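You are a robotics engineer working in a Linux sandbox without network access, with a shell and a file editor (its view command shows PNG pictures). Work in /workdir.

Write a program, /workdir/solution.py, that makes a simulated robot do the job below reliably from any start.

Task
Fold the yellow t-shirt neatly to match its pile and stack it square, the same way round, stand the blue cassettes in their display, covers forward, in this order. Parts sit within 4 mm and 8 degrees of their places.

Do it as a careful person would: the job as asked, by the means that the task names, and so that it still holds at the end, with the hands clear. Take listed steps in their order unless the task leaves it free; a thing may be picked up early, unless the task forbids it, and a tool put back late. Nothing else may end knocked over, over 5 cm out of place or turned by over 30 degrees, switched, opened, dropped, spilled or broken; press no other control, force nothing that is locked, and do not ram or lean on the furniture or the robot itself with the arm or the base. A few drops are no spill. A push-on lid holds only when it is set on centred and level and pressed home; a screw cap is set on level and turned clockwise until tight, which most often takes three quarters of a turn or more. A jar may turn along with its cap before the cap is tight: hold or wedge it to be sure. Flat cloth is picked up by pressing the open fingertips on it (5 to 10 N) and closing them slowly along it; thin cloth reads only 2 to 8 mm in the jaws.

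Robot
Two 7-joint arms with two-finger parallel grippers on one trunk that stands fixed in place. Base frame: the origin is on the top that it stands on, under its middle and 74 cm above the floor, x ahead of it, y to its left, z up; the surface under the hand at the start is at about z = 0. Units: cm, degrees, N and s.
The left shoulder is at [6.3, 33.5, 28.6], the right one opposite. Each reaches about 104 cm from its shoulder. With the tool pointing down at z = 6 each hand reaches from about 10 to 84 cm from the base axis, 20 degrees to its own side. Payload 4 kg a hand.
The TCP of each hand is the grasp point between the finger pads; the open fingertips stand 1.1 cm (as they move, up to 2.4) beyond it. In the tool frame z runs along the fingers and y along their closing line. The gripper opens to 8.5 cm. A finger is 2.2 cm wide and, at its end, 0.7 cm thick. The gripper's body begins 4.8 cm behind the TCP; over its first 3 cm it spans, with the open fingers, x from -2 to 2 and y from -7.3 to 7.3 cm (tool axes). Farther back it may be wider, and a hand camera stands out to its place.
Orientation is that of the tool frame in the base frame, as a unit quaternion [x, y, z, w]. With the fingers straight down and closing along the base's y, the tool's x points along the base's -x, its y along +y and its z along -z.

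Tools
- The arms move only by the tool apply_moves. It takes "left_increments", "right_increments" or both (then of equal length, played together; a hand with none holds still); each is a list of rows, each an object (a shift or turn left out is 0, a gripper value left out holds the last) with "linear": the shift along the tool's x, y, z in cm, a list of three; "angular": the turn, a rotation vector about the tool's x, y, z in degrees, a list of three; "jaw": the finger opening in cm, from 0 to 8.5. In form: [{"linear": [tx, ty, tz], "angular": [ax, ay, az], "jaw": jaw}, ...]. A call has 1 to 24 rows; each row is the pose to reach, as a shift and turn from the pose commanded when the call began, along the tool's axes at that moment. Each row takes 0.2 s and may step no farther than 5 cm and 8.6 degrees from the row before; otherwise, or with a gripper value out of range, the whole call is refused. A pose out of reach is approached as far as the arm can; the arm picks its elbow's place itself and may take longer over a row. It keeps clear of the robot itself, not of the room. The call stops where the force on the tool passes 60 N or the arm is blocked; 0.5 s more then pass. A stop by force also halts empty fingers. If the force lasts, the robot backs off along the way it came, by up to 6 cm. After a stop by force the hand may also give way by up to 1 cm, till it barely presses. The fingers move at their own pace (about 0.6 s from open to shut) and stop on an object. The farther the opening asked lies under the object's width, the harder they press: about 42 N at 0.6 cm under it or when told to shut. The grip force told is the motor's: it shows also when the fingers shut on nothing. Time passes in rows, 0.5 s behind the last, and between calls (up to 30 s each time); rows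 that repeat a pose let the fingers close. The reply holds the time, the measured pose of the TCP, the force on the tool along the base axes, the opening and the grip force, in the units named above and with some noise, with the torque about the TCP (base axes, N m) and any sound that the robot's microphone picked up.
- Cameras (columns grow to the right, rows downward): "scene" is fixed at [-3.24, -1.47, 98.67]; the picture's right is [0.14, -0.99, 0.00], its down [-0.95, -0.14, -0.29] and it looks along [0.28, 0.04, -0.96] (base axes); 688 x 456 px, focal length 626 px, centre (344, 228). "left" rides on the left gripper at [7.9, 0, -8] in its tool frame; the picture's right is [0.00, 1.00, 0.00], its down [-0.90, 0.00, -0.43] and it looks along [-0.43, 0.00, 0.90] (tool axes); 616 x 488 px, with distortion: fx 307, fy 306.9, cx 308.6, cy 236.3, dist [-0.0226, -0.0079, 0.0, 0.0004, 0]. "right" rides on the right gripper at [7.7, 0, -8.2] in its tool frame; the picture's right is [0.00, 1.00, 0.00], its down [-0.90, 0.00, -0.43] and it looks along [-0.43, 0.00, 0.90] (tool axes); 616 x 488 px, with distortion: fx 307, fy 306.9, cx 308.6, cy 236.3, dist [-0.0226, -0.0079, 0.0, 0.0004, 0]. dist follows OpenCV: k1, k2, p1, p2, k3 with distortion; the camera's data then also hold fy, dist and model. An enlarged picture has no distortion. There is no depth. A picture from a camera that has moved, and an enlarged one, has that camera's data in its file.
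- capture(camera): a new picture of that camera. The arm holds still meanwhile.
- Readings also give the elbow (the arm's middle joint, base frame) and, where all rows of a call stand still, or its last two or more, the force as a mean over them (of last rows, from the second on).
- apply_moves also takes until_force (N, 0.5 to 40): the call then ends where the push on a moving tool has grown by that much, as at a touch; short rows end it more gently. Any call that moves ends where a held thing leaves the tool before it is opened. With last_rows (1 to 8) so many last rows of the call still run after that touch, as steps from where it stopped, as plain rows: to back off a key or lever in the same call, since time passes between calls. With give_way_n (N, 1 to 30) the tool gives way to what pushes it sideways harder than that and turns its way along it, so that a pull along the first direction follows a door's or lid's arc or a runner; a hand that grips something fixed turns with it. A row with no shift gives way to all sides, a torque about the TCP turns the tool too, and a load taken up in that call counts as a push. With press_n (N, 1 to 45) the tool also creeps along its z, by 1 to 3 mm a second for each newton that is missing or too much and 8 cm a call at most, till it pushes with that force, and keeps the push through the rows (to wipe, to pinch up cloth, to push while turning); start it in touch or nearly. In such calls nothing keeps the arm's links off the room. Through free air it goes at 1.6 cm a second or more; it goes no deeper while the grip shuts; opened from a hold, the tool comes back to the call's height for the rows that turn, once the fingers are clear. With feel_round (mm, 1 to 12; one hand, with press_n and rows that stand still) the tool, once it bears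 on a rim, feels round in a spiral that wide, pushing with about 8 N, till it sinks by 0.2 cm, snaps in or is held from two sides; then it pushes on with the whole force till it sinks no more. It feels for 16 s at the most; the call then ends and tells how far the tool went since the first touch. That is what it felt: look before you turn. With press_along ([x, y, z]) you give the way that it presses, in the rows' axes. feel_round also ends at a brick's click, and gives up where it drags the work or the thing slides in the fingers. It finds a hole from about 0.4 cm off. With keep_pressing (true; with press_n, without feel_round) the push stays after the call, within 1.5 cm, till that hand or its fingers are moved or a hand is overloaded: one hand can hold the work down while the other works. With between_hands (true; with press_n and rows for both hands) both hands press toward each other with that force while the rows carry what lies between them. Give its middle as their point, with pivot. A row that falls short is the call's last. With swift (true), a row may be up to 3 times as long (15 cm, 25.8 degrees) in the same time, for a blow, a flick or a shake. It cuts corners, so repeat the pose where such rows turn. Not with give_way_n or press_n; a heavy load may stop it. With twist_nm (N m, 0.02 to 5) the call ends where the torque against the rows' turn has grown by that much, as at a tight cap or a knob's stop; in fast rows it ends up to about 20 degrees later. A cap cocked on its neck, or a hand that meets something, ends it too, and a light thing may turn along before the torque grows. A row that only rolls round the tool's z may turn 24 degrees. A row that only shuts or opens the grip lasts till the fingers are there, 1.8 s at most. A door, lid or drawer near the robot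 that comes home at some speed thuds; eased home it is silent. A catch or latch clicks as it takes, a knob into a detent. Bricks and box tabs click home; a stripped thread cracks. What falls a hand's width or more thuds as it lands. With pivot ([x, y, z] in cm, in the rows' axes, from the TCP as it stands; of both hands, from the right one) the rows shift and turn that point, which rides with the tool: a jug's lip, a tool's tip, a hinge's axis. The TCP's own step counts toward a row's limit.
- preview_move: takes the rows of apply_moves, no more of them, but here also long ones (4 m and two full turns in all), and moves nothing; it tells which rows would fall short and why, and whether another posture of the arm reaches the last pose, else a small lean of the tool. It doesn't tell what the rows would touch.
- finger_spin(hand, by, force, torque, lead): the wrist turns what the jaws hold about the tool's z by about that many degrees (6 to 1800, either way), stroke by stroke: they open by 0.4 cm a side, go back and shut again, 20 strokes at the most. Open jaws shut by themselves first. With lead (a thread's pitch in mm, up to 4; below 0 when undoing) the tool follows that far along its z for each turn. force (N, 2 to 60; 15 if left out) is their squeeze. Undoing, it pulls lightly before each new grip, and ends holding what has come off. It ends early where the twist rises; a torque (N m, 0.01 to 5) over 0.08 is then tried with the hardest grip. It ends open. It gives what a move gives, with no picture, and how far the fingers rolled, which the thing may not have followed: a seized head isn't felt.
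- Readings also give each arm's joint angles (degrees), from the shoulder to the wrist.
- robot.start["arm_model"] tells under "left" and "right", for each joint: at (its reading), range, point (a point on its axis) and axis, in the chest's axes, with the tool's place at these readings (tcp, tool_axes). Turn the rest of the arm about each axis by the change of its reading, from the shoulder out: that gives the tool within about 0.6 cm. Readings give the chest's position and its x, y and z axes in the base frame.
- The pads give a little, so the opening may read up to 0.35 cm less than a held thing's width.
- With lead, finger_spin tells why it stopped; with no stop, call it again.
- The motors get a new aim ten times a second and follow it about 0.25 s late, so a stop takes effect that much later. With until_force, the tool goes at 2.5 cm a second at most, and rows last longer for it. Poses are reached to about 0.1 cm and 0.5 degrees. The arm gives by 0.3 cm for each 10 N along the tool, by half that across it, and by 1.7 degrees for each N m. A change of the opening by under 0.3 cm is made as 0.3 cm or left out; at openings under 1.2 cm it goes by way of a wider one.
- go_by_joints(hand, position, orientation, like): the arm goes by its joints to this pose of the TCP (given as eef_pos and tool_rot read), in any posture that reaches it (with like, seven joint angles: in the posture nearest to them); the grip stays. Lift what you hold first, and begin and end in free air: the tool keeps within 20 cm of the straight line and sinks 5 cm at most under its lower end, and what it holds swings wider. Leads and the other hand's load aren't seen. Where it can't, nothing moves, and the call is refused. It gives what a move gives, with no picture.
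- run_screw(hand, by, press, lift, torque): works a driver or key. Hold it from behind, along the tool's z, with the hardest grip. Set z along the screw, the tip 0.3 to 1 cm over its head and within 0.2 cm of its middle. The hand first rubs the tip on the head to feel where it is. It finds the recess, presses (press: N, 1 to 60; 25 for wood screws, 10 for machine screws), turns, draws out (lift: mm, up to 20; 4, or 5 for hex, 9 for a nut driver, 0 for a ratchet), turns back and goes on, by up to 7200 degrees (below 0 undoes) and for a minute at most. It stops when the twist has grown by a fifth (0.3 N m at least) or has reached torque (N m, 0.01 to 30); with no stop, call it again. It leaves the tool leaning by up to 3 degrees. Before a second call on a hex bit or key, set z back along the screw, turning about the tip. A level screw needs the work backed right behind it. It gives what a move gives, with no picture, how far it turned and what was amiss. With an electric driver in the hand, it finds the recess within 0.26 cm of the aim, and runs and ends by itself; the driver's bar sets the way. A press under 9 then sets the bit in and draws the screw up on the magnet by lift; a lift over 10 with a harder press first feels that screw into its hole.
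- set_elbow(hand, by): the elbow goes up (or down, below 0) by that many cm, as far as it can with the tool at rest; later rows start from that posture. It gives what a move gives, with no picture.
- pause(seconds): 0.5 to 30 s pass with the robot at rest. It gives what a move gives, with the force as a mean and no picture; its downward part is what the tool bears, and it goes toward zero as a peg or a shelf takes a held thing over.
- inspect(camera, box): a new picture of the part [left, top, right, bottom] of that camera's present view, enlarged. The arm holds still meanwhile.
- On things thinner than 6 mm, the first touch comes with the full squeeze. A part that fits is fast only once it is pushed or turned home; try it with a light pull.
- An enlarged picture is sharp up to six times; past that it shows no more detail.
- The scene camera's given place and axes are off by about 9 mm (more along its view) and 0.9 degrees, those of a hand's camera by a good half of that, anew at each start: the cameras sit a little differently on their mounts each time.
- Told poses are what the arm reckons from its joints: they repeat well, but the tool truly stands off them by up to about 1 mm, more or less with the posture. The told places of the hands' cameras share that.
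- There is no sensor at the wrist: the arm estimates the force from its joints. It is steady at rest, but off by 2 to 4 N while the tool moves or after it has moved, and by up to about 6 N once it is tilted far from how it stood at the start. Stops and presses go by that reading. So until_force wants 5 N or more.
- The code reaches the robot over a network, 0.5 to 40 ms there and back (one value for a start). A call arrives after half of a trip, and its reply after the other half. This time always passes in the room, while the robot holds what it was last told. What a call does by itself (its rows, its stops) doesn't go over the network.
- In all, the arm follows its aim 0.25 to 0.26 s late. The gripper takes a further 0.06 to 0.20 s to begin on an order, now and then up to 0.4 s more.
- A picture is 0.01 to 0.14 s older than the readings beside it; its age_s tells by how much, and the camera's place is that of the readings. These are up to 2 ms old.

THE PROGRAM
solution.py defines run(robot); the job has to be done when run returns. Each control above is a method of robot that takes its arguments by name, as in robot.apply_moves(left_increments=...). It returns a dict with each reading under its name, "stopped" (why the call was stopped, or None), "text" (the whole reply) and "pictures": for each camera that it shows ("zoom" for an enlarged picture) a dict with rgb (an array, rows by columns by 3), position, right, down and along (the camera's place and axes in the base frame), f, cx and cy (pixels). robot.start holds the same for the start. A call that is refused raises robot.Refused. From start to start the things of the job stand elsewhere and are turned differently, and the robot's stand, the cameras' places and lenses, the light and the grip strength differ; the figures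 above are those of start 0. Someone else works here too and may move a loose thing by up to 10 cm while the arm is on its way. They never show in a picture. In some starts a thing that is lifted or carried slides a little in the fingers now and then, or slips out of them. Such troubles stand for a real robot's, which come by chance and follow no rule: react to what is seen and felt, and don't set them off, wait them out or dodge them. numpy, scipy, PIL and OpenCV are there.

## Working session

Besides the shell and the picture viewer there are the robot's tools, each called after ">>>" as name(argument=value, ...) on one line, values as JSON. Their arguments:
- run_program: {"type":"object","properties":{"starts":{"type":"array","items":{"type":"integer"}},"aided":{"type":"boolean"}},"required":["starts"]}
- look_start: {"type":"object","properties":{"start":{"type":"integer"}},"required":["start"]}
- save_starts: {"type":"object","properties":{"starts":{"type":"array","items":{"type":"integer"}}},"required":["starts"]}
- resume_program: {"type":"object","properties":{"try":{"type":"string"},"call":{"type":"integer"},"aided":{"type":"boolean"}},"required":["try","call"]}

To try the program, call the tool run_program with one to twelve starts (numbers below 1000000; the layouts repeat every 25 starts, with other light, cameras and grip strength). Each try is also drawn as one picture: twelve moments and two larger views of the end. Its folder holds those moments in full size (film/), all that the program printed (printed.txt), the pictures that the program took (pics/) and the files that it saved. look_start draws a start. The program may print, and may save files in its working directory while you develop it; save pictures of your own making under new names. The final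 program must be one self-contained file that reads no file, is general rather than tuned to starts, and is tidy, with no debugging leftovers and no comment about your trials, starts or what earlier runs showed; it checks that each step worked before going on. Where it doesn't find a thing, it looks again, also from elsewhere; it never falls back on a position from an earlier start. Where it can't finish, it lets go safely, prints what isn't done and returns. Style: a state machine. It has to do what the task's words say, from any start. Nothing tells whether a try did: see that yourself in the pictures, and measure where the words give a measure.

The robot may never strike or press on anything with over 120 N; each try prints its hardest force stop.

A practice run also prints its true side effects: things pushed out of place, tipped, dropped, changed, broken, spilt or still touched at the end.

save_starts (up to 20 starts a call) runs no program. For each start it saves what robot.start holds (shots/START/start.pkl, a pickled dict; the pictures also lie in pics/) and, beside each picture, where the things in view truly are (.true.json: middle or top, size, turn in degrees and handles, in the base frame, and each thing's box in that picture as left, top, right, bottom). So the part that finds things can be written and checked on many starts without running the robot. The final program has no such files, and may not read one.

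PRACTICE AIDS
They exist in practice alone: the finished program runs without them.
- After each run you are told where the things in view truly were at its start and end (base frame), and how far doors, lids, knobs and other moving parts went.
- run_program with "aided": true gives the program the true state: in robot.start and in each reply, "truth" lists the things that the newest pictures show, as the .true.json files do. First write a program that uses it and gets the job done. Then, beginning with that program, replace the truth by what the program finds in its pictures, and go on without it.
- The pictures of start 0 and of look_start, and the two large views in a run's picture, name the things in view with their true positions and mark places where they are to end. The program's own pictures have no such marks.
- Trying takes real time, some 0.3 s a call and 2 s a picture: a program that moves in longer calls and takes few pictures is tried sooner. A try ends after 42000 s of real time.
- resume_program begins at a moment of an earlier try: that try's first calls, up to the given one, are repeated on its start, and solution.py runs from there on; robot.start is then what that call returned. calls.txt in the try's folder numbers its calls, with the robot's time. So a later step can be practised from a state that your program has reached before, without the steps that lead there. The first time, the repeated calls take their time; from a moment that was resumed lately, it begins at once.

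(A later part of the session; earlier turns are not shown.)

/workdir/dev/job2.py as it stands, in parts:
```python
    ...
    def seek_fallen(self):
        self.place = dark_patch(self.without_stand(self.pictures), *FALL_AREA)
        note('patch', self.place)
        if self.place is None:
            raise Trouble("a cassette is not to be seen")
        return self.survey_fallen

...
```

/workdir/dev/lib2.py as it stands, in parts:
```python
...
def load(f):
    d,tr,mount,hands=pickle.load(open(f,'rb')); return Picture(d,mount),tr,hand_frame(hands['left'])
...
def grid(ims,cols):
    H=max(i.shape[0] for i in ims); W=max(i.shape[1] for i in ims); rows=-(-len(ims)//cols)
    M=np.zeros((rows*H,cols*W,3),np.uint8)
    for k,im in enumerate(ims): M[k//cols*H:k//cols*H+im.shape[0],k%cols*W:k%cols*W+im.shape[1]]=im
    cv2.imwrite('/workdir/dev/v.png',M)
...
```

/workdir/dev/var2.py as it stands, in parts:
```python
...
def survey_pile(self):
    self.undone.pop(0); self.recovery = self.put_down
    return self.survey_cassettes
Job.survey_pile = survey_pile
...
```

>>> run_program(starts=[0,1,2,3,4,5,6,7,8,9,10,11], aided=true)

```text
start 0: the program ran to its end; ended at 291 s after 182 calls; force stops 0; side effects: none; picture: runs/022_start0/film.png
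truly, at the start (base frame, cm): yellow kids t-shirt middle [29.3, 20.9, 3.2], its own corners (two of the hem, then the upper outer ends) [[21.4, 20.5, 0.1], [28.6, 21.4, 0.1], [34.2, 11.1, 0.1], [23.8, 28.6, 0.1]], the middle of its top edge [37.7, 18.7, 0.5], 20% lying open; stepped cassette stand middle [24.7, -18.5, 4.4], turned 90.0 degrees; blue album cassette middle [41.7, -25.3, 4.4], turned 179.0 degrees; blue album cassette middle [41.7, -20.9, 4.4], turned -179.0 degrees; blue album cassette middle [41.8, -16.5, 4.4], turned 180.0 degrees; blue album cassette middle [41.8, -12.1, 4.4], turned 179.0 degrees; white tape board middle [31.9, -18.6, 0.5], turned 90.0 degrees
truly, at the end (base frame, cm): yellow kids t-shirt middle [29.3, 20.9, 3.2], its own corners (two of the hem, then the upper outer ends) [[21.4, 20.5, 0.1], [28.6, 21.4, 0.1], [34.2, 11.1, 0.1], [23.8, 28.6, 0.1]], the middle of its top edge [37.7, 18.7, 0.5], 20% lying open; stepped cassette stand middle [24.9, -18.4, 4.4], turned 90.0 degrees; blue album cassette middle [22.9, -18.5, 8.2], turned 90.0 degrees; blue album cassette middle [26.9, -18.5, 6.6], turned 90.0 degrees; blue album cassette middle [31.3, -18.5, 5.0], turned 90.0 degrees; blue album cassette middle [18.7, -18.3, 9.8], turned 90.0 degrees; pink polishing cloth middle [13.8, -53.6, 1.8], its own corners [[14.8, -64.8, 0.1], [13.1, -55.4, 0.1], [4.9, -47.8, 0.1], [23.6, -52.1, 0.1]], 32% lying open; white tape board middle [31.9, -18.6, 0.5], turned 90.0 degrees
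insert_cassette: forced
Done.

start 1: the program ran to its end; ended at 651 s after 367 calls; force stops 0; side effects: none; picture: runs/022_start1/film.png
truly, at the start (base frame, cm): yellow kids t-shirt middle [28.7, 19.1, 3.2], its own corners (two of the hem, then the upper outer ends) [[36.6, 19.5, 0.1], [29.4, 18.6, 0.1], [23.8, 28.9, 0.1], [34.2, 11.4, 0.1]], the middle of its top edge [20.3, 21.3, 0.5], 20% lying open; stepped cassette stand middle [23.4, -19.7, 4.4], turned 87.0 degrees; blue album cassette middle [40.1, -27.1, 4.4], turned 176.0 degrees; blue album cassette middle [40.3, -22.7, 4.4], turned 178.0 degrees; blue album cassette middle [40.5, -18.3, 4.4], turned 177.0 degrees; blue album cassette middle [40.7, -13.9, 4.4], turned 176.0 degrees; white tape board middle [30.6, -20.1, 0.5], turned 87.0 degrees; pink polishing cloth middle [13.8, -53.6, 1.8], its own corners [[14.8, -64.8, 0.1], [13.1, -55.4, 0.1], [4.8, -47.8, 0.1], [23.6, -52.1, 0.1]], 32% lying open
truly, at the end (base frame, cm): yellow kids t-shirt middle [28.7, 19.0, 3.2], its own corners (two of the hem, then the upper outer ends) [[36.6, 19.5, 0.1], [29.4, 18.6, 0.1], [23.8, 28.9, 0.1], [34.2, 11.4, 0.1]], the middle of its top edge [20.3, 21.3, 0.5], 20% lying open; stepped cassette stand middle [23.4, -19.8, 4.4], turned 87.0 degrees; blue album cassette middle [38.9, -34.4, 0.9], turned 178.0 degrees; blue album cassette middle [40.0, -27.7, 2.2], turned 177.0 degrees; blue album cassette middle [39.0, -22.3, 2.9], turned 177.0 degrees; blue album cassette middle [29.7, -20.2, 5.0], turned 87.0 degrees; white tape board middle [30.6, -20.1, 0.5], turned 87.0 degrees; pink polishing cloth middle [13.8, -53.6, 1.8], its own corners [[14.8, -64.8, 0.1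], [13.1, -55.4, 0.1], [4.8, -47.8, 0.1], [23.6, -52.1, 0.1]], 32% lying open
insert_cassette: forced
take_cassette: the cassette is no longer there
take_cassette: the cassette is no longer there
take_cassette: the cassette is no longer there
take_cassette: the cassette is no longer there
take_cassette: the cassette is no longer there
take_cassette: the cassette is no longer there
take_cassette: the cassette is no longer there
take_cassette: the cassette is no longer there
take_cassette: the cassette is no longer there
take_cassette: the cassette is no longer there
take_cassette: the cassette is no longer there
take_cassette: the cassette is no longer there
take_cassette: the cassette is no longer there
take_cassette: the cassette is no longer there
take_cassette: the cassette is no longer there
take_cassette: the cassette is no longer there
take_cassette: the cassette is no longer there
take_cassette: the cassette is no longer there
take_cassette: the cassette is no longer there
take_cassette: the cassette is no longer there
take_cassette: the cassette is no longer there
take_cassette: the cassette is no longer there
killed in put_down

start 2: the program ran to its end; ended at 277 s after 173 calls; force stops 0; side effects: none; picture: runs/022_start2/film.png
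truly, at the start (base frame, cm): yellow kids t-shirt middle [28.7, 19.1, 3.2], its own corners (two of the hem, then the upper outer ends) [[36.6, 19.5, 0.1], [29.4, 18.6, 0.1], [23.8, 28.9, 0.1], [34.2, 11.4, 0.1]], the middle of its top edge [20.3, 21.3, 0.5], 20% lying open; stepped cassette stand middle [22.1, -19.0, 4.4], turned 88.0 degrees; blue album cassette middle [38.9, -26.1, 4.4], turned 177.0 degrees; blue album cassette middle [39.0, -21.7, 4.4], turned 179.0 degrees; blue album cassette middle [39.1, -17.3, 4.4], turned 178.0 degrees; blue album cassette middle [39.3, -12.9, 4.4], turned 177.0 degrees; white tape board middle [29.3, -19.2, 0.5], turned 88.0 degrees; pink polishing cloth middle [13.8, -53.6, 1.8], its own corners [[14.8, -64.8, 0.1], [13.1, -55.4, 0.1], [4.8, -47.8, 0.1], [23.6, -52.1, 0.1]], 32% lying open
truly, at the end (base frame, cm): yellow kids t-shirt middle [28.7, 19.1, 3.2], its own corners (two of the hem, then the upper outer ends) [[36.6, 19.5, 0.1], [29.4, 18.6, 0.1], [23.8, 28.9, 0.1], [34.2, 11.4, 0.1]], the middle of its top edge [20.3, 21.3, 0.5], 20% lying open; stepped cassette stand middle [21.7, -18.4, 4.4], turned 88.0 degrees; blue album cassette middle [19.7, -18.5, 8.2], turned 88.0 degrees; blue album cassette middle [23.8, -18.6, 6.6], turned 88.0 degrees; blue album cassette middle [15.5, -18.3, 9.8], turned 88.0 degrees; blue album cassette middle [28.0, -18.7, 5.0], turned 88.0 degrees; pink polishing cloth middle [13.8, -53.6, 1.8], its own corners [[14.8, -64.8, 0.1], [13.1, -55.4, 0.1], [4.8, -47.8, 0.1], [23.6, -52.1, 0.1]], 32% lying open; white tape board middle [29.3, -19.2, 0.5], turned 88.0 degrees
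insert_cassette: forced
Done.

start 3: the program ran to its end; ended at 161 s after 107 calls; force stops 0; side effects: none; picture: runs/022_start3/film.png
truly, at the start (base frame, cm): yellow kids t-shirt middle [28.7, 19.1, 3.2], its own corners (two of the hem, then the upper outer ends) [[36.6, 19.5, 0.1], [29.4, 18.6, 0.1], [23.8, 28.9, 0.1], [34.2, 11.4, 0.1]], the middle of its top edge [20.3, 21.3, 0.5], 20% lying open; stepped cassette stand middle [22.2, -21.4, 4.4], turned 95.0 degrees; blue album cassette middle [39.6, -26.6, 4.4], turned -176.0 degrees; blue album cassette middle [39.3, -22.2, 4.4], turned -174.0 degrees; blue album cassette middle [38.9, -17.9, 4.4], turned -175.0 degrees; blue album cassette middle [38.5, -13.5, 4.4], turned -176.0 degrees; white tape board middle [29.3, -20.9, 0.5], turned 95.0 degrees; pink polishing cloth middle [13.8, -53.6, 1.8], its own corners [[14.8, -64.8, 0.1], [13.1, -55.4, 0.1], [4.8, -47.8, 0.1], [23.6, -52.1, 0.1]], 32% lying open
truly, at the end (base frame, cm): yellow kids t-shirt middle [28.7, 19.1, 3.2], its own corners (two of the hem, then the upper outer ends) [[36.6, 19.5, 0.1], [29.4, 18.6, 0.1], [23.8, 28.9, 0.1], [34.2, 11.4, 0.1]], the middle of its top edge [20.3, 21.3, 0.5], 20% lying open; stepped cassette stand middle [21.8, -21.4, 4.4], turned 94.0 degrees; blue album cassette middle [15.5, -22.0, 9.8], turned 94.0 degrees; blue album cassette middle [19.8, -21.7, 8.2], turned 94.0 degrees; blue album cassette middle [23.8, -21.4, 6.6], turned 94.0 degrees; blue album cassette middle [28.1, -21.1, 5.0], turned 95.0 degrees; pink polishing cloth middle [13.8, -53.6, 1.8], its own corners [[14.8, -64.8, 0.1], [13.1, -55.4, 0.1], [4.8, -47.8, 0.1], [23.6, -52.1, 0.1]], 32%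 lying open; white tape board middle [29.3, -20.9, 0.5], turned 95.0 degrees
insert_cassette: forced
Done.

start 4: the program ran to its end; ended at 504 s after 302 calls; force stops 0; side effects: none; picture: runs/022_start4/film.png
truly, at the start (base frame, cm): yellow kids t-shirt middle [29.3, 20.9, 3.2], its own corners (two of the hem, then the upper outer ends) [[21.4, 20.5, 0.1], [28.6, 21.4, 0.1], [34.2, 11.1, 0.1], [23.8, 28.6, 0.1]], the middle of its top edge [37.7, 18.7, 0.5], 20% lying open; stepped cassette stand middle [24.0, -21.0, 4.4], turned 94.0 degrees; blue album cassette middle [41.4, -26.5, 4.4], turned -177.0 degrees; blue album cassette middle [41.1, -22.2, 4.4], turned -175.0 degrees; blue album cassette middle [40.8, -17.8, 4.4], turned -176.0 degrees; blue album cassette middle [40.6, -13.4, 4.4], turned -177.0 degrees; white tape board middle [31.2, -20.6, 0.5], turned 94.0 degrees
truly, at the end (base frame, cm): yellow kids t-shirt middle [29.3, 20.9, 3.2], its own corners (two of the hem, then the upper outer ends) [[21.4, 20.5, 0.1], [28.6, 21.4, 0.1], [34.2, 11.1, 0.1], [23.8, 28.6, 0.1]], the middle of its top edge [37.7, 18.7, 0.5], 20% lying open; stepped cassette stand middle [24.2, -21.0, 4.4], turned 92.0 degrees; blue album cassette middle [18.0, -21.3, 9.8], turned 92.0 degrees; blue album cassette middle [22.2, -21.1, 8.2], turned 92.0 degrees; blue album cassette middle [26.2, -21.0, 6.6], turned 92.0 degrees; blue album cassette middle [30.4, -20.8, 5.0], turned 92.0 degrees; pink polishing cloth middle [13.8, -53.6, 1.8], its own corners [[14.8, -64.8, 0.1], [13.1, -55.4, 0.1], [4.8, -47.8, 0.1], [23.6, -52.1, 0.1]], 32% lying open; white tape board middle [31.4, -20.9, 0.5], turned 93.0 degrees
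insert_cassette: forced
insert_cassette: stopped in row 4 (left hand): the held thing left the tool; the commanded pose is now the measured one
Done.

start 5: the program ran to its end; ended at 163 s after 107 calls; force stops 0; side effects: none; picture: runs/022_start5/film.png
truly, at the start (base frame, cm): yellow kids t-shirt middle [29.3, 20.9, 3.2], its own corners (two of the hem, then the upper outer ends) [[21.4, 20.5, 0.1], [28.6, 21.4, 0.1], [34.2, 11.1, 0.1], [23.8, 28.6, 0.1]], the middle of its top edge [37.7, 18.7, 0.5], 20% lying open; stepped cassette stand middle [22.4, -20.0, 4.4], turned 89.0 degrees; blue album cassette middle [39.3, -26.8, 4.4], turned 178.0 degrees; blue album cassette middle [39.4, -22.4, 4.4], turned -180.0 degrees; blue album cassette middle [39.5, -18.0, 4.4], turned 179.0 degrees; blue album cassette middle [39.5, -13.6, 4.4], turned 178.0 degrees; white tape board middle [29.6, -20.1, 0.5], turned 89.0 degrees
truly, at the end (base frame, cm): yellow kids t-shirt middle [29.3, 20.9, 3.2], its own corners (two of the hem, then the upper outer ends) [[21.4, 20.5, 0.1], [28.6, 21.4, 0.1], [34.2, 11.1, 0.1], [23.8, 28.6, 0.1]], the middle of its top edge [37.7, 18.7, 0.5], 20% lying open; stepped cassette stand middle [22.3, -19.8, 4.4], turned 89.0 degrees; blue album cassette middle [16.1, -19.8, 9.8], turned 89.0 degrees; blue album cassette middle [20.3, -19.9, 8.2], turned 89.0 degrees; blue album cassette middle [24.3, -19.9, 6.6], turned 89.0 degrees; blue album cassette middle [28.7, -19.9, 5.0], turned 89.0 degrees; pink polishing cloth middle [13.8, -53.6, 1.8], its own corners [[14.8, -64.8, 0.1], [13.1, -55.4, 0.1], [4.8, -47.8, 0.1], [23.6, -52.1, 0.1]], 32% lying open; white tape board middle [29.6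, -20.1, 0.5], turned 89.0 degrees
insert_cassette: forced
Done.

start 6: the program ran to its end; ended at 529 s after 410 calls; force stops 0; side effects: none; picture: runs/022_start6/film.png
truly, at the start (base frame, cm): yellow kids t-shirt middle [28.7, 19.1, 3.2], its own corners (two of the hem, then the upper outer ends) [[36.6, 19.5, 0.1], [29.4, 18.6, 0.1], [23.8, 28.9, 0.1], [34.2, 11.4, 0.1]], the middle of its top edge [20.3, 21.3, 0.5], 20% lying open; stepped cassette stand middle [23.8, -19.0, 4.4], turned 91.0 degrees; blue album cassette middle [40.9, -25.4, 4.4], turned 180.0 degrees; blue album cassette middle [40.8, -21.0, 4.4], turned -178.0 degrees; blue album cassette middle [40.7, -16.6, 4.4], turned -179.0 degrees; blue album cassette middle [40.6, -12.2, 4.4], turned 180.0 degrees; white tape board middle [31.0, -18.9, 0.5], turned 91.0 degrees
truly, at the end (base frame, cm): yellow kids t-shirt middle [28.7, 19.1, 3.2], its own corners (two of the hem, then the upper outer ends) [[36.6, 19.5, 0.1], [29.4, 18.6, 0.1], [23.8, 28.9, 0.1], [34.2, 11.4, 0.1]], the middle of its top edge [20.3, 21.3, 0.5], 20% lying open; stepped cassette stand middle [23.8, -18.9, 4.4], turned 90.0 degrees; blue album cassette middle [21.8, -19.0, 8.2], turned 90.0 degrees; blue album cassette middle [25.9, -19.0, 6.6], turned 91.0 degrees; blue album cassette middle [40.8, 3.1, 5.5], turned -28.0 degrees; blue album cassette middle [30.1, -19.0, 5.0], turned 90.0 degrees; pink polishing cloth middle [13.8, -53.6, 1.8], its own corners [[14.8, -64.8, 0.1], [13.1, -55.4, 0.1], [4.9, -47.8, 0.1], [23.6, -52.1, 0.1]], 32% lying open; white tape board middle [31.0, -18.9, 0.5], turned 91.0 degrees
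insert_cassette: forced
seek_fallen: a cassette is not to be seen
seek_fallen: a cassette is not to be seen
seek_fallen: a cassette is not to be seen
seek_fallen: a cassette is not to be seen
seek_fallen: a cassette is not to be seen
seek_fallen: a cassette is not to be seen
seek_fallen: a cassette is not to be seen
seek_fallen: a cassette is not to be seen
seek_fallen: a cassette is not to be seen
seek_fallen: a cassette is not to be seen
seek_fallen: a cassette is not to be seen
seek_fallen: a cassette is not to be seen
seek_fallen: a cassette is not to be seen
seek_fallen: a cassette is not to be seen
seek_fallen: a cassette is not to be seen
seek_fallen: a cassette is not to be seen
seek_fallen: a cassette is not to be seen
seek_fallen: a cassette is not to be seen
seek_fallen: a cassette is not to be seen
seek_fallen: a cassette is not to be seen
Not done: the cassettes are not all in the display

start 7: the program ran to its end; ended at 291 s after 183 calls; force stops 0; side effects: none; picture: runs/022_start7/film.png
truly, at the start (base frame, cm): yellow kids t-shirt middle [28.7, 19.1, 3.2], its own corners (two of the hem, then the upper outer ends) [[36.6, 19.5, 0.1], [29.4, 18.6, 0.1], [23.8, 28.9, 0.1], [34.2, 11.4, 0.1]], the middle of its top edge [20.3, 21.3, 0.5], 20% lying open; stepped cassette stand middle [22.2, -20.0, 4.4], turned 98.0 degrees; blue album cassette middle [39.9, -24.2, 4.4], turned -173.0 degrees; blue album cassette middle [39.3, -19.8, 4.4], turned -171.0 degrees; blue album cassette middle [38.7, -15.5, 4.4], turned -172.0 degrees; blue album cassette middle [38.1, -11.1, 4.4], turned -173.0 degrees; white tape board middle [29.3, -19.0, 0.5], turned 98.0 degrees
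truly, at the end (base frame, cm): yellow kids t-shirt middle [28.7, 19.1, 3.2], its own corners (two of the hem, then the upper outer ends) [[36.6, 19.5, 0.1], [29.4, 18.6, 0.1], [23.8, 28.9, 0.1], [34.2, 11.4, 0.1]], the middle of its top edge [20.3, 21.3, 0.5], 20% lying open; stepped cassette stand middle [22.1, -19.9, 4.4], turned 97.0 degrees; blue album cassette middle [20.0, -20.2, 8.2], turned 97.0 degrees; blue album cassette middle [15.9, -20.8, 9.8], turned 98.0 degrees; blue album cassette middle [24.1, -19.7, 6.6], turned 97.0 degrees; blue album cassette middle [28.4, -19.2, 5.0], turned 97.0 degrees; pink polishing cloth middle [13.8, -53.6, 1.8], its own corners [[14.8, -64.8, 0.1], [13.1, -55.4, 0.1], [4.8, -47.8, 0.1], [23.6, -52.1, 0.1]], 32% lying open; white tape board middle [29.3, -19.0, 0.5], turned 98.0 degrees
insert_cassette: forced
Done.

start 8: the program ran to its end; ended at 324 s after 200 calls; force stops 0; side effects: none; picture: runs/022_start8/film.png
truly, at the start (base frame, cm): yellow kids t-shirt middle [29.3, 20.9, 3.2], its own corners (two of the hem, then the upper outer ends) [[21.4, 20.5, 0.1], [28.6, 21.4, 0.1], [34.2, 11.1, 0.1], [23.8, 28.6, 0.1]], the middle of its top edge [37.7, 18.7, 0.5], 20% lying open; stepped cassette stand middle [20.3, -18.9, 4.4], turned 87.0 degrees; blue album cassette middle [36.9, -26.4, 4.4], turned 176.0 degrees; blue album cassette middle [37.1, -22.0, 4.4], turned 178.0 degrees; blue album cassette middle [37.4, -17.6, 4.4], turned 177.0 degrees; blue album cassette middle [37.6, -13.2, 4.4], turned 176.0 degrees; white tape board middle [27.5, -19.3, 0.5], turned 87.0 degrees; pink polishing cloth middle [13.8, -53.6, 1.8], its own corners [[14.8, -64.8, 0.1], [13.1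, -55.4, 0.1], [4.8, -47.8, 0.1], [23.6, -52.1, 0.1]], 32% lying open
truly, at the end (base frame, cm): yellow kids t-shirt middle [29.3, 20.9, 3.2], its own corners (two of the hem, then the upper outer ends) [[21.4, 20.5, 0.1], [28.6, 21.4, 0.1], [34.2, 11.1, 0.1], [23.8, 28.6, 0.1]], the middle of its top edge [37.7, 18.7, 0.5], 20% lying open; stepped cassette stand middle [20.3, -18.9, 4.4], turned 87.0 degrees; blue album cassette middle [18.2, -18.9, 8.2], turned 87.0 degrees; blue album cassette middle [22.3, -19.1, 6.6], turned 87.0 degrees; blue album cassette middle [26.5, -19.3, 5.0], turned 87.0 degrees; blue album cassette middle [13.9, -18.7, 9.8], turned 87.0 degrees; pink polishing cloth middle [13.8, -53.6, 1.8], its own corners [[14.8, -64.8, 0.1], [13.1, -55.4, 0.1], [4.8, -47.8, 0.1], [23.6, -52.1, 0.1]], 32% lying open; white tape board middle [27.5, -19.3, 0.5], turned 87.0 degrees
insert_cassette: forced
Done.

start 9: the program ran to its end; ended at 549 s after 364 calls; force stops 0; side effects: none; picture: runs/022_start9/film.png
truly, at the start (base frame, cm): yellow kids t-shirt middle [29.3, 20.9, 3.2], its own corners (two of the hem, then the upper outer ends) [[21.4, 20.5, 0.1], [28.6, 21.4, 0.1], [34.2, 11.1, 0.1], [23.8, 28.6, 0.1]], the middle of its top edge [37.7, 18.7, 0.5], 20% lying open; stepped cassette stand middle [22.0, -20.1, 4.4], turned 89.0 degrees; blue album cassette middle [38.9, -27.0, 4.4], turned 178.0 degrees; blue album cassette middle [39.0, -22.6, 4.4], turned -180.0 degrees; blue album cassette middle [39.1, -18.2, 4.4], turned 179.0 degrees; blue album cassette middle [39.1, -13.8, 4.4], turned 178.0 degrees; white tape board middle [29.2, -20.2, 0.5], turned 89.0 degrees; pink polishing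 cloth middle [13.8, -53.6, 1.8], its own corners [[14.8, -64.8, 0.1], [13.1, -55.4, 0.1], [4.8, -47.8, 0.1], [23.6, -52.1, 0.1]], 32% lying open
truly, at the end (base frame, cm): yellow kids t-shirt middle [29.3, 20.9, 3.1], its own corners (two of the hem, then the upper outer ends) [[21.4, 20.5, 0.1], [28.6, 21.4, 0.1], [33.9, 11.1, 0.1], [23.8, 28.6, 0.1]], the middle of its top edge [37.7, 18.7, 0.5], 20% lying open; stepped cassette stand middle [4.6, -21.3, 4.0], turned 90.0 degrees; blue album cassette middle [33.1, -1.5, 3.5], turned -173.0 degrees; blue album cassette middle [15.4, -35.3, 5.5], turned -53.0 degrees; blue album cassette middle [6.6, -21.5, 6.3], turned 90.0 degrees; blue album cassette middle [10.9, -21.3, 4.9], turned 90.0 degrees; pink polishing cloth middle [13.8, -53.6, 1.8], its own corners [[14.8, -64.8, 0.1], [13.1, -55.4, 0.1], [4.8, -47.8, 0.1], [23.6, -52.1, 0.1]], 32% lying open; white tape board middle [29.2, -20.3, 0.5], turned 89.0 degrees
insert_cassette: stopped in row 4 (left hand): the held thing left the tool; the commanded pose is now the measured one
insert_cassette: stopped in row 4 (left hand): the held thing left the tool; the commanded pose is now the measured one
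insert_cassette: stopped in row 4 (left hand): the held thing left the tool; the commanded pose is now the measured one
insert_cassette: forced
insert_cassette: the empty pocket is not where it was
insert_cassette: the empty pocket is not where it was
insert_cassette: the empty pocket is not where it was
insert_cassette: the empty pocket is not where it was
insert_cassette: the empty pocket is not where it was
insert_cassette: the empty pocket is not where it was
insert_cassette: stopped in row 4 (left hand): the held thing left the tool; the commanded pose is now the measured one
insert_cassette: the empty pocket is not where it was
insert_cassette: the empty pocket is not where it was
insert_cassette: stopped in row 11 (left hand): the held thing left the tool; the commanded pose is now the measured one
insert_cassette: a hand fell short of its goal
insert_cassette: the empty pocket is not where it was
insert_cassette: stopped in row 6 (left hand): the held thing left the tool; the commanded pose is now the measured one
take_cassette: a hand fell short of its goal
take_cassette: a hand fell short of its goal
take_cassette: a hand fell short of its goal
take_cassette: a hand fell short of its goal
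take_cassette: a hand fell short of its goal
Not done: the cassettes are not all in the display

start 10: the program ran to its end; ended at 163 s after 109 calls; force stops 0; side effects: none; picture: runs/022_start10/film.png
truly, at the start (base frame, cm): yellow kids t-shirt middle [28.7, 19.1, 3.2], its own corners (two of the hem, then the upper outer ends) [[36.6, 19.5, 0.1], [29.4, 18.6, 0.1], [23.8, 28.9, 0.1], [34.2, 11.4, 0.1]], the middle of its top edge [20.3, 21.3, 0.5], 20% lying open; stepped cassette stand middle [23.3, -19.5, 4.4], turned 92.0 degrees; blue album cassette middle [40.5, -25.5, 4.4], turned -179.0 degrees; blue album cassette middle [40.3, -21.1, 4.4], turned -177.0 degrees; blue album cassette middle [40.2, -16.7, 4.4], turned -178.0 degrees; blue album cassette middle [40.0, -12.3, 4.4], turned -179.0 degrees; white tape board middle [30.5, -19.2, 0.5], turned 92.0 degrees
truly, at the end (base frame, cm): yellow kids t-shirt middle [28.7, 19.1, 3.2], its own corners (two of the hem, then the upper outer ends) [[36.6, 19.5, 0.1], [29.4, 18.6, 0.1], [23.8, 28.9, 0.1], [34.2, 11.4, 0.1]], the middle of its top edge [20.3, 21.3, 0.5], 20% lying open; stepped cassette stand middle [23.4, -19.3, 4.4], turned 92.0 degrees; blue album cassette middle [17.2, -19.7, 9.8], turned 92.0 degrees; blue album cassette middle [21.3, -19.5, 8.2], turned 92.0 degrees; blue album cassette middle [25.4, -19.4, 6.6], turned 92.0 degrees; blue album cassette middle [29.7, -19.2, 5.0], turned 92.0 degrees; pink polishing cloth middle [13.8, -53.6, 1.8], its own corners [[14.8, -64.8, 0.1], [13.1, -55.4, 0.1], [4.9, -47.8, 0.1], [23.6, -52.1, 0.1]], 32% lying open; white tape board middle [30.5, -19.2, 0.5], turned 92.0 degrees
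insert_cassette: forced
Done.

start 11: the program ran to its end; ended at 151 s after 103 calls; force stops 0; side effects: none; picture: runs/022_start11/film.png
truly, at the start (base frame, cm): yellow kids t-shirt middle [29.3, 20.9, 3.2], its own corners (two of the hem, then the upper outer ends) [[21.4, 20.5, 0.1], [28.6, 21.4, 0.1], [34.2, 11.1, 0.1], [23.8, 28.6, 0.1]], the middle of its top edge [37.7, 18.7, 0.5], 20% lying open; stepped cassette stand middle [24.7, -20.7, 4.4], turned 96.0 degrees; blue album cassette middle [42.3, -25.4, 4.4], turned -175.0 degrees; blue album cassette middle [41.9, -21.0, 4.4], turned -173.0 degrees; blue album cassette middle [41.4, -16.7, 4.4], turned -174.0 degrees; blue album cassette middle [40.9, -12.3, 4.4], turned -175.0 degrees; white tape board middle [31.9, -19.9, 0.5], turned 96.0 degrees
truly, at the end (base frame, cm): yellow kids t-shirt middle [29.3, 20.9, 3.2], its own corners (two of the hem, then the upper outer ends) [[21.4, 20.5, 0.1], [28.6, 21.4, 0.1], [34.2, 11.1, 0.1], [23.8, 28.6, 0.1]], the middle of its top edge [37.7, 18.7, 0.5], 20% lying open; stepped cassette stand middle [24.6, -20.5, 4.4], turned 96.0 degrees; blue album cassette middle [18.4, -21.3, 9.8], turned 97.0 degrees; blue album cassette middle [22.6, -20.9, 8.2], turned 96.0 degrees; blue album cassette middle [26.6, -20.4, 6.6], turned 96.0 degrees; blue album cassette middle [30.8, -19.9, 5.0], turned 96.0 degrees; pink polishing cloth middle [13.8, -53.6, 1.8], its own corners [[14.8, -64.8, 0.1], [13.1, -55.4, 0.1], [4.8, -47.8, 0.1], [23.6, -52.1, 0.1]], 32% lying open; white tape board middle [31.9, -19.9, 0.5], turned 96.0 degrees
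insert_cassette: a hand fell short of its goal
put_down: a hand fell short of its goal
Done.
```

```bash
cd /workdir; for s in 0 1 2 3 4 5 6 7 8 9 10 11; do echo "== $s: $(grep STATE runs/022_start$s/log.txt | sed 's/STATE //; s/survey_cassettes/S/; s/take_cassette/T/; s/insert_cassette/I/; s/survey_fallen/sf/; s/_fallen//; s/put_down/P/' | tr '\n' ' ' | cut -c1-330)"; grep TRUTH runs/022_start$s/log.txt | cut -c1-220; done
```

```text
== 0: prepare survey_pile S T I P S T I S T I S T I S seek sf fetch sf tip sf tip sf S T I S 
TRUTH event [([24.7, -18.5, 4.4], 90.0, 0), ([41.7, -25.3, 4.4], 179.0, 0), ([41.7, -20.9, 4.4], -179.0, 0), ([41.8, -16.5, 4.4], 180.0, 0), ([41.7, -9.2, 1.7], -179.0, 103)]
== 1: prepare survey_pile S T I P S seek sf drag_cassette sf drag_cassette sf fetch sf drag_cassette sf tip sf tip sf T I S T P S T P S T P S T P S T P S T P S T P S T P S T P S T P S T P S T P S T P S T P S T P S T P S T P S T P S T P S T P S T P S T P 
TRUTH event [([23.4, -19.7, 4.4], 87.0, 0), ([38.9, -34.4, 0.9], 178.0, 90), ([40.0, -27.7, 2.2], 177.0, 83), ([40.3, -22.2, 2.8], 177.0, 71), ([40.6, -16.5, 2.8], 177.0, 73)]
== 2: prepare survey_pile S T I S T I P S T I S T I S seek sf fetch sf tip sf tip sf T I S 
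TRUTH event [([22.1, -19.0, 4.4], 88.0, 0), ([38.9, -26.1, 4.4], 177.0, 0), ([39.0, -21.7, 4.4], 179.0, 0), ([39.3, -14.8, 1.8], 179.0, 90), ([28.3, -19.3, 5.0], 88.0, 0)]
== 3: prepare survey_pile S T I S T I S T I S T I P S T I S 
TRUTH event [([21.9, -21.4, 4.4], 94.0, 0), ([39.5, -26.3, 4.4], -178.0, 0), ([19.9, -21.7, 8.2], 94.0, 0), ([23.9, -21.4, 6.6], 94.0, 0), ([28.2, -21.1, 5.0], 95.0, 0)]
== 4: prepare survey_pile S T I S T I S T I P S seek sf fetch drag_cassette sf fetch sf tip sf tip sf S T I S seek sf fetch sf tip sf tip sf S T I P S T I S 
TRUTH event [([24.1, -20.9, 4.4], 93.0, 0), ([41.7, -32.2, 1.3], -177.0, 98), ([41.3, -25.0, 1.8], -177.0, 90), ([26.1, -20.9, 6.6], 93.0, 0), ([30.3, -20.7, 5.0], 93.0, 0)]
== 5: prepare survey_pile S T I S T I S T I S T I P S T I S 
TRUTH event [([22.4, -19.8, 4.4], 89.0, 0), ([36.1, -19.9, 4.4], 88.0, 0), ([20.4, -19.9, 8.2], 89.0, 0), ([24.4, -20.0, 6.6], 89.0, 0), ([28.7, -20.0, 5.0], 89.0, 0)]
== 6: prepare survey_pile S T I S T I P S T I S T I S seek P S seek P S seek P S seek P S seek P S seek P S seek P S seek P S seek P S seek P S seek P S seek P S seek P S seek P S seek P S seek P S seek P S seek P S seek P S seek P 
TRUTH event [([23.8, -19.1, 4.4], 91.0, 0), ([40.9, -25.4, 4.4], 180.0, 0), ([40.8, -21.0, 4.4], -178.0, 0), ([40.8, 3.1, 5.5], -28.0, 90), ([30.1, -19.0, 5.0], 91.0, 0)]
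== 7: prepare survey_pile S T I S T I S T I P S T I S seek sf fetch sf tip sf tip sf S T I S 
TRUTH event [([22.2, -20.0, 4.4], 97.0, 0), ([39.9, -24.2, 4.4], -173.0, 0), ([40.6, -13.7, 1.8], 150.0, 90), ([24.2, -19.8, 6.6], 97.0, 0), ([28.4, -19.2, 5.0], 98.0, 0)]
== 8: prepare survey_pile S T I P S T I S T I S T I S seek sf fetch sf fetch sf tip sf tip sf S T I S 
TRUTH event [([20.3, -18.9, 4.4], 87.0, 0), ([36.9, -26.4, 4.4], 176.0, 0), ([37.1, -22.0, 4.4], 178.0, 0), ([37.4, -17.6, 4.4], 177.0, 0), ([38.0, -8.4, 1.4], 175.0, 99)]
== 9: prepare survey_pile S T I P S T I S T I P S T I P S T I S T I P S T I P T I P T I P T I P T I P T I P T I P S T I P T I P T I P S seek sf fetch sf tip sf tip sf S T I P T I P T I P S T P S T P S T P S T P S T P S 
TRUTH event [([22.1, -20.1, 4.4], 89.0, 0), ([38.9, -27.0, 4.4], 178.0, 0), ([25.3, -20.8, 10.4], 89.0, 50), ([23.8, -20.2, 6.7], 89.0, 8), ([28.8, -20.2, 5.1], 89.0, 8)]
== 10: prepare survey_pile S T I S T I P S T I S T I S T I S 
TRUTH event [([23.3, -19.4, 4.4], 92.0, 0), ([40.5, -25.5, 4.4], -179.0, 0), ([40.3, -21.1, 4.4], -177.0, 0), ([33.7, -12.7, 4.4], 138.0, 0), ([29.6, -19.3, 5.0], 92.0, 0)]
== 11: prepare survey_pile S T I P P T I S T I S T I S T I S 
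```

```bash
cd /workdir; grep -h -E "^(fallen|patch|shade)" runs/022_start{0,2,4,7,8}/log.txt | cut -c1-150 | head -90
```

```text
patch [44.  -8.5]
shade [ 0 -1  0] []
shade [0 1 0] [-0.44]
fallen 0.75 (5.45, 3.5, 0.85) [  41.71   -9.17    1.38   -1.57  -14.12 -178.14]
shade [ 0 -1  0] [-0.25]
shade [0 1 0] []
fallen 0.7 (5.45, 3.5, 0.85) [40.93  8.01  0.69 -0.89 -0.34 70.23]
shade [1 0 0] [-0.23]
shade [-1  0  0] []
fallen 0.77 (3.5, 0.85, 5.45) [41.05  8.01  5.31 -0.17  0.29 70.73]
shade [1 0 0] [-0.23]
shade [-1  0  0] []
fallen 0.4 (5.45, 0.85, 3.5) [ 41.49   9.53   3.18   2.17  -0.86 -19.44]
patch [ 42. -15.]
shade [ 0 -1  0] []
shade [0 1 0] [-0.19]
fallen 0.94 (5.45, 3.5, 0.85) [ 39.23 -14.71   1.73  -1.29  -1.64 179.52]
shade [ 0 -1  0] [-0.25]
shade [0 1 0] []
fallen 0.73 (5.45, 3.5, 0.85) [41.    8.06  0.76  0.07 -0.07 69.73]
shade [1 0 0] [-0.23]
shade [-1  0  0] []
fallen 0.8 (3.5, 0.85, 5.45) [40.86  7.98  5.4   0.08  0.44 70.33]
shade [1 0 0] []
shade [-1  0  0] []
fallen 0.77 (5.45, 0.85, 3.5) [ 41.12   8.13   3.23  -2.23   0.67 -19.85]
shade (0, 0, 1) [0.53 0.51 0.51]
patch [ 45.  -24.5]
shade [ 0 -1  0] []
shade [0 1 0] [-0.67]
fallen 0.75 (5.45, 3.5, 0.85) [ 41.34 -25.17   1.92  -5.15  -1.33   3.73]
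shade [ 0 -1  0] []
shade [0 1 0] [-0.63]
fallen 0.82 (5.45, 3.5, 0.85) [ 41.48 -21.15   1.73   1.23   0.84   2.55]
shade [ 0 -1  0] [-0.3]
shade [0 1 0] []
fallen 0.7 (5.45, 3.5, 0.85) [40.76  8.11  0.87 -0.85 -1.88 70.73]
shade [1 0 0] [-0.33]
shade [-1  0  0] []
fallen 0.74 (3.5, 0.85, 5.45) [41.01  7.9   5.37 -0.18  0.31 71.15]
shade [1 0 0] []
shade [-1  0  0] []
fallen 0.55 (5.45, 0.85, 3.5) [ 41.27   8.4    3.54 -10.93   1.7  -19.96]
patch [ 38. -31.]
shade [ 0 -1  0] []
shade [0 1 0] [-0.85]
fallen 0.69 (5.45, 3.5, 0.85) [ 41.59 -32.83   0.85   1.65  -1.06   3.54]
shade [ 0 -1  0] [-0.32]
shade [0 1 0] []
fallen 0.7 (5.45, 3.5, 0.85) [40.59  7.75  0.97 -0.33 -1.93 70.5 ]
shade [1 0 0] [-0.32]
shade [-1  0  0] []
fallen 0.73 (3.5, 0.85, 5.45) [40.5   7.99  5.39 -0.11  0.39 70.34]
shade [1 0 0] []
shade [-1  0  0] []
fallen 0.46 (5.45, 0.85, 3.5) [ 41.67   9.22   3.55   3.86  -0.86 -19.55]
patch [ 43. -15.]
shade [ 0 -1  0] []
shade [0 1 0] [-0.26]
fallen 0.73 (5.45, 3.5, 0.85) [ 40.57 -13.69   1.68  -0.44  -1.7  149.7 ]
shade [ 0 -1  0] [-0.22]
shade [0 1 0] []
fallen 0.73 (5.45, 3.5, 0.85) [40.78  7.89  0.77  0.66 -0.5  70.36]
shade [1 0 0] [-0.31]
shade [-1  0  0] []
fallen 0.74 (3.5, 0.85, 5.45) [40.4   8.26  5.39  0.45  0.2  70.15]
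shade [1 0 0] []
shade [-1  0  0] []
fallen 0.39 (5.45, 0.85, 3.5) [ 41.57   9.67   3.49   2.8   -0.53 -18.13]
patch [38.  -8.5]
shade [ 0 -1  0] []
shade [0 1 0] [-0.54]
fallen 0.89 (5.45, 3.5, 0.85) [37.88 -8.38  1.32 -7.91 -0.05 -4.84]
shade [ 0 -1  0] [-0.64]
shade [0 1 0] []
fallen 0.83 (5.45, 3.5, 0.85) [  40.95    8.11    0.83    0.99   -1.06 -109.8 ]
shade [ 0 -1  0] [-0.28]
shade [0 1 0] []
fallen 0.79 (5.45, 3.5, 0.85) [40.81  8.15  0.8  -1.19 -0.26 69.82]
shade [1 0 0] [-0.27]
shade [-1  0  0] []
fallen 0.77 (3.5, 0.85, 5.45) [40.65  8.11  5.41  0.13  0.29 70.2 ]
shade [1 0 0] [-0.26]
shade [-1  0  0] []
fallen 0.42 (5.45, 0.85, 3.5) [ 41.42   9.42   3.52  -0.26  -0.49 -19.79]
```

```bash
cd /workdir; grep -n -B1 "TROUBLE" runs/022_start11/log.txt | cut -c1-300; echo; grep -h -B1 "left the tool.*EARLY" runs/022_start*/log.txt runs/021_start*/log.txt runs/015_start*/log.txt | cut -c1-170 | grep -v "^--"
```

```text
55-  . t 46.1 real 137 l [41.3, -14.4, 7.3, 5.9, 8.6, -1.2] w1.73 e[20, 6, 58]  EARLY
56:TROUBLE a hand fell short of its goal
--
58-  . t 48.0 real 145 l [36.8, 1.5, 5.4, -0.2, 7.6, 1.8] w1.67 e[18, 13, 63]  EARLY
59:TROUBLE a hand fell short of its goal

STATE insert_cassette
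  . t 455.8 real 1635 l [39.5, 5.3, 17.2, -25.5, 4.8, -2.3] w1.2 e[18, 25, 68] stopped in row 4 (left hand): the held thing left the tool; the commanded pose is now the  
STATE insert_cassette
  . t 44.7 real 139 l [36.8, -14.8, 13.1, -17.3, 6.4, -1.5] w1.21 e[18, 9, 61] stopped in row 4 (left hand): the held thing left the tool; the commanded pose is now the  
STATE insert_cassette
  . t 82.5 real 265 l [37.2, -18.2, 14.0, -9.5, 6.6, -0.7] w1.21 e[19, 8, 59] stopped in row 4 (left hand): the held thing left the tool; the commanded pose is now the  E
STATE insert_cassette
  . t 97.1 real 305 l [36.5, -18.5, 14.0, -12.7, 6.3, -1.3] w1.21 e[19, 8, 60] stopped in row 4 (left hand): the held thing left the tool; the commanded pose is now the  
STATE insert_cassette
  . t 270.2 real 1057 l [35.6, 10.0, 13.9, -7.9, 3.2, -0.7] w1.24 e[17, 26, 69] stopped in row 4 (left hand): the held thing left the tool; the commanded pose is now the 
STATE insert_cassette
  . t 337.9 real 1323 l [20.8, -10.8, 14.0, -61.7, 1.3, -5.4] w1.21 e[20, 18, 65] stopped in row 11 (left hand): the held thing left the tool; the commanded pose is now t
STATE insert_cassette
  . t 516.0 real 2127 l [29.1, -4.2, 14.1, -23.1, 5.5, -1.9] w1.21 e[9, 15, 66] stopped in row 6 (left hand): the held thing left the tool; the commanded pose is now the 
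  . t 212.9 real 5266 l [16.3, 8.6, 31.8, -15.2, -0.1, 0.5] w0.29 e[-1, 34, 70] r [43.7, 1.3, 32.1, -15.3, 0.1, 0.1] w0.44 e[29, -26, 63]  
  . t 220.5 real 5580 l [6.9, 11.1, 31.7, -15.2, -0.1, 0.5] w0.29 e[-11, 37, 67] r [53.1, -1.3, 32.1, -15.2, -0.1, 0.1] w0.0 e[34, -25, 59] stopped in row 9 (right hand):
STATE insert_cassette
  . t 55.0 real 218 l [38.8, -13.1, 13.3, -11.6, 4.0, -1.2] w1.2 stopped in row 4 (left hand): the held thing left the tool; the commanded pose is now the  EARLY
```

```bash
cd /workdir; awk '/TRUTH/{f=1} f' runs/022_start9/log.txt | grep -v "^  pic" | cut -c1-190 | head -90
```

```text
TRUTH event [([22.1, -20.1, 4.4], 89.0, 0), ([38.9, -27.0, 4.4], 178.0, 0), ([25.3, -20.8, 10.4], 89.0, 50), ([23.8, -20.2, 6.7], 89.0, 8), ([28.8, -20.2, 5.1], 89.0, 8)]
TROUBLE forced
STATE put_down
  . t 146.5 real 456 l [26.0, 56.0, 36.0, -0.2, -0.0, -0.1] w6.12 e[4, 34, 71]  
  . t 147.5 real 458 l [26.1, 56.0, 41.0, -0.2, 0.1, -0.0] w6.12 e[4, 34, 71]  
STATE survey_cassettes
  . t 151.9 real 468 l [25.2, -13.7, 28.6, -89.9, -0.2, -8.1] w8.51 e[17, 21, 67]  
stand 1.0 [ 0.02  0.04 -0.07  0.    0.   -0.1 ]
far 1.0 True [-0.39  0.14  0.76  0.    0.    1.33]
far 0.67 True [ 0.01  0.26  0.47  0.    0.   -0.83]
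far 0.71 True [ 0.03  0.44  1.15  0.    0.   -0.75]
far 0.67 True [   0.01   -0.34    0.47   -0.     -0.   -177.85]
far 0.71 True [ 0.24  0.14 -0.33  0.    0.   -0.73]
far 0.75 True [   0.02   -0.48    0.56   -0.     -0.   -177.83]
far 0.75 False [-0.    0.16  0.08  0.    0.   -0.62]
far 0.71 True [   0.01   -0.43    1.15   -0.     -0.   -177.77]
far 0.67 True [ 0.05  0.29 -0.2   0.    0.   -0.84]
far 0.71 True [ 0.07  0.31 -0.35  0.    0.   -3.7 ]
far 0.75 False [-0.07  0.38  0.26  0.    0.   -0.99]
far 0.75 False [-0.01  0.51  0.93  0.    0.   -0.64]
far 0.75 False [   0.09   -0.37    0.26   -0.     -0.   -178.03]
far 0.67 True [ -0.02  -0.06  -0.     0.     0.   179.28]
far 0.71 True [-0.15  0.48  0.5   0.    0.   -3.8 ]
far 0.46 True [ 0.05  0.16  0.    0.    0.   -5.14]
far 0.58 True [   0.68   -0.02   -0.04   -0.     -0.   -177.67]
far 0.58 True [   0.63    0.     -0.03   -0.     -0.   -177.68]
far 0.67 True [  -0.04   -0.13   -0.     -0.     -0.   -177.74]
far 0.79 False [ 0.08  0.18 -0.5   0.    0.   -1.13]
far 0.75 False [ -0.02  -0.05  -0.01   0.     0.   179.14]
far 0.54 True [  0.11  -0.09  -0.01   0.     0.   179.2 ]
far 0.71 True [  -0.4    -0.33   -0.34   -0.     -0.   -177.77]
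far 0.5 True [ -0.    -0.06  -0.     0.     0.   179.21]
far 0.75 False [ 0.1   0.4  -0.53  0.    0.   -4.13]
far 0.75 False [  -0.     -0.44    0.76   -0.     -0.   -177.66]
far 0.79 False [  -0.07   -0.15   -0.48   -0.     -0.   -178.18]
far 0.71 True [ 0.04  0.37  0.46  0.    0.   -3.82]
far 0.67 True [  -0.09   -0.15   -0.     -0.     -0.   -177.73]
far 0.71 False [-0.03  0.41  0.28  0.    0.   -3.98]
far 0.75 False [   0.14   -0.31    0.04   -0.     -0.   -177.66]
far 0.5 True [  -0.      0.01    0.     -0.     -0.   -177.71]
far 0.5 True [  -0.      0.03    0.     -0.     -0.   -177.7 ]
far 0.54 False [-0.1   0.5   1.33  0.    0.   -0.08]
far 0.75 False [ 0.13  0.55  0.96  0.    0.   -3.59]
far 0.79 False [  -0.06   -0.11   -0.51   -0.     -0.   -175.17]
far 0.5 False [   0.18   -0.27    0.98   -0.     -0.   -179.52]
far 0.5 True [  0.     0.05   0.     0.     0.   179.34]
far 0.67 True [  -0.11   -0.07    0.01   -0.     -0.   -174.75]
far 0.54 False [ 0.09  0.12 -0.01  0.    0.   -3.82]
far 0.75 False [  -0.07   -0.35    0.25   -0.     -0.   -175.03]
far 0.5 True [ -0.    -0.07  -0.     0.     0.   179.31]
far 0.62 False [ 0.07  0.22 -0.59  0.    0.   -2.27]
far 0.58 True [ -0.05  -0.01   0.     0.     0.   176.32]
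far 0.58 True [   0.38    0.03   -0.02   -0.     -0.   -174.68]
far 0.67 True [   0.03   -0.07   -0.01   -0.     -0.   -174.73]
far 0.54 True [   0.15   -0.04   -0.01   -0.     -0.   -174.82]
far 0.54 True [ 0.09  0.23  0.01  0.    0.   -7.88]
far 0.75 False [-0.07  0.34 -0.05  0.    0.   -3.63]
far 0.75 True [   0.05   -0.36    0.13   -0.     -0.   -174.82]
survey [0] [array([ 39.09, -26.97,   4.26,  -1.67])]
STATE take_cassette
  . t 156.5 real 481 l [38.2, -27.0, 11.3, -1.7, 8.0, -0.1] w3.4 e[21, 1, 51]  
spine 1.0 [-0.13  0.05  0.14 -0.    0.67 -0.05]
  . t 158.1 real 486 l [38.5, -26.9, 8.9, -1.8, 7.5, -0.1] w2.59 e[21, 1, 50]  
  . t 160.2 real 491 l [39.1, -27.0, 5.1, -1.7, 7.5, -0.1] w2.59 e[22, 0, 49]  
  . t 161.3 real 495 l [39.1, -26.9, 5.1, -1.7, 7.5, 0.0] w1.67 e[22, 0, 49]  
STATE insert_cassette
  . t 164.6 real 515 l [20.1, -20.1, 14.0, -90.7, -0.4, -7.9] w1.73 e[20, 12, 62]  
spine 1.0 [ 0.22  0.01  0.41  0.   -1.08  0.1 ]
held [ 0.02  0.01 -0.83  0.01  7.03  0.1 ]
stand 0.47 [-0.06 -0.1   0.85  0.    0.    0.62]
TROUBLE the empty pocket is not where it was
STATE put_down
  . t 168.3 real 531 l [36.9, 1.0, 6.9, 0.0, 7.0, -0.0] w1.67 e[20, 16, 64]  
  . t 170.3 real 539 l [37.0, 0.9, 4.4, -0.1, 7.0, -0.0] w1.73 e[21, 14, 63] stopped in row 7 (left hand): the force on the tool changed by as much as was asked; the c EARLY
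  . t 171.4 real 542 l [37.0, 0.9, 4.4, -0.1, 7.0, -0.0] w2.84 e[21, 14, 63]  
  . t 172.5 real 544 l [36.3, 0.9, 9.4, -0.1, 7.0, -0.0] w2.84 e[19, 17, 66]  
STATE take_cassette
  . t 173.7 real 547 l [36.1, 1.0, 10.4, -0.1, 8.0, -0.0] w3.44 e[18, 18, 66]  
spine 1.0 [-0.01 -0.03 -0.   -0.    0.6  -0.09]
  . t 175.2 real 552 l [36.5, 1.0, 8.0, -0.1, 7.5, -0.0] w2.65 e[19, 16, 65]  
  . t 177.3 real 557 l [36.9, 1.1, 4.1, -0.1, 7.3, 0.1] w2.65 e[21, 14, 63]  
  . t 178.5 real 563 l [36.9, 1.0, 4.2, -0.1, 7.3, 0.1] w1.67 e[21, 14, 63]  
STATE insert_cassette
  . t 181.8 real 577 l [20.0, -19.9, 14.0, -90.7, -0.0, -7.8] w1.67 e[20, 12, 63]  
spine 1.0 [ 0.13  0.05  0.57  0.   -0.41  0.23]
held [ 0.1   0.05 -0.7   0.02  7.53  0.23]
stand 0.36 [-0.06 -0.11 -0.    0.    0.    0.36]
TROUBLE the empty pocket is not where it was
STATE put_down
  . t 185.3 real 593 l [36.7, 7.0, 6.7, -0.1, 7.6, -0.0] w1.67 e[20, 19, 66]  
```

```bash
cd /workdir/dev; cat > pk.py <<'E'
# pk.py cols scale RUN_startN:k ... : raw hand pictures side by side
from lib2 import *
cols=int(sys.argv[1]); sc=float(sys.argv[2]); ims=[]
for a in sys.argv[3:]:
    d,ks=a.split(':')
    for k in ks.split(','):
        f=glob.glob('../runs/%s/%02d_*.pk*'%(d,int(k)))[0]; im=pickle.load(open(f,'rb'))[0]['rgb'][:,:,::-1]
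        im=cv2.resize(im[:330] if f.endswith('pkl') else im,None,fx=sc,fy=sc,interpolation=cv2.INTER_AREA if sc<1 else cv2.INTER_CUBIC); im=np.ascontiguousarray(im); cv2.putText(im,d[-7:]+' '+f.split('/')[-1],(4,14),0,0.45,(0,0,255)); ims.append(im)
grid(ims,cols)
E
ls ../runs/022_start9/*.pk ../runs/022_start1/*.pk ../runs/022_start6/*.pk; grep -n -E "STATE|pic" ../runs/022_start1/log.txt | awk '{print $2,$3}' | sed 's/STATE //; s/pic //; s/_.*//' | tr '\n' ' ' | cut -c1-900; echo; grep -E "pic" ../runs/022_start6/log.txt | tr -d '\n' | cut -c1-1400
```

```text
../runs/022_start1/10_event_scene.pk
../runs/022_start6/15_event_scene.pk
../runs/022_start9/26_event_scene.pk
prepare  01 02 03 04 05 06 07 survey survey 08 take 09 insert put survey 11 12 13 14 15 16 17 seek survey 18 19 20 drag survey 21 22 23 drag survey 24 25 26 fetch survey 27 28 29 drag survey 30 31 32 tip survey 33 34 35 tip survey 36 37 38 take 39 40 insert 41 42 43 survey 44 45 take 46 put survey 47 48 take 49 put survey 50 51 take 52 put survey 53 54 take 55 put survey 56 57 take 58 put survey 59 60 take 61 put survey 62 63 take 64 put survey 65 66 take 67 put survey 68 69 take 70 put survey 71 72 take 73 put survey 74 75 take 76 put survey 77 78 take 79 put survey 80 81 take 82 put survey 83 84 take 85 put survey 86 87 take 88 put survey 89 take 90 put survey 91 take 92 put survey 93 94 take 95 put survey 96 97 take 98 put survey 99 100 take 101 put survey 102 103 take 104 put survey 105 106 take 107 put 

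  pic 01_prepare  pic 02_prepare  pic 03_prepare  pic 04_prepare  pic 05_prepare  pic 06_prepare  pic 07_prepare  pic 08_survey_cassettes  pic 09_take_cassette  pic 10_insert_cassette  pic 11_insert_cassette  pic 12_insert_cassette  pic 13_survey_cassettes  pic 14_take_cassette  pic 16_survey_cassettes  pic 17_take_cassette  pic 18_insert_cassette  pic 19_insert_cassette  pic 20_insert_cassette  pic 21_survey_cassettes  pic 22_take_cassette  pic 23_insert_cassette  pic 24_insert_cassette  pic 25_insert_cassette  pic 26_survey_cassettes  pic 27_survey_cassettes  pic 28_survey_cassettes  pic 29_survey_cassettes  pic 30_survey_cassettes  pic 31_survey_cassettes  pic 32_survey_cassettes  pic 33_survey_cassettes  pic 34_survey_cassettes  pic 35_survey_cassettes  pic 36_survey_cassettes  pic 37_survey_cassettes  pic 38_survey_cassettes  pic 39_survey_cassettes  pic 40_survey_cassettes  pic 41_survey_cassettes  pic 42_survey_cassettes  pic 43_survey_cassettes  pic 44_survey_cassettes  pic 45_survey_cassettes  pic 46_survey_cassettes  pic 47_survey_cassettes  pic 48_survey_cassettes  pic 49_survey_cassettes  pic 50_survey_cassettes  pic 51_survey_cassettes  pic 52_survey_cassettes  pic 53_survey_cassettes  pic 54_survey_cassettes  pic 55_survey_cassettes  pic 56_survey_cassettes  pic 57_survey_cassettes  pic 58_survey_cassettes  pic 59_survey_cassettes  pic 60_survey_cassettes  pic 61_
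```

```bash
cd /workdir/dev; python3 pk.py 3 0.8 022_start1:11,45,46 022_start6:26,31,32 022_start9:27,29,28
```

```text
(no output)
```

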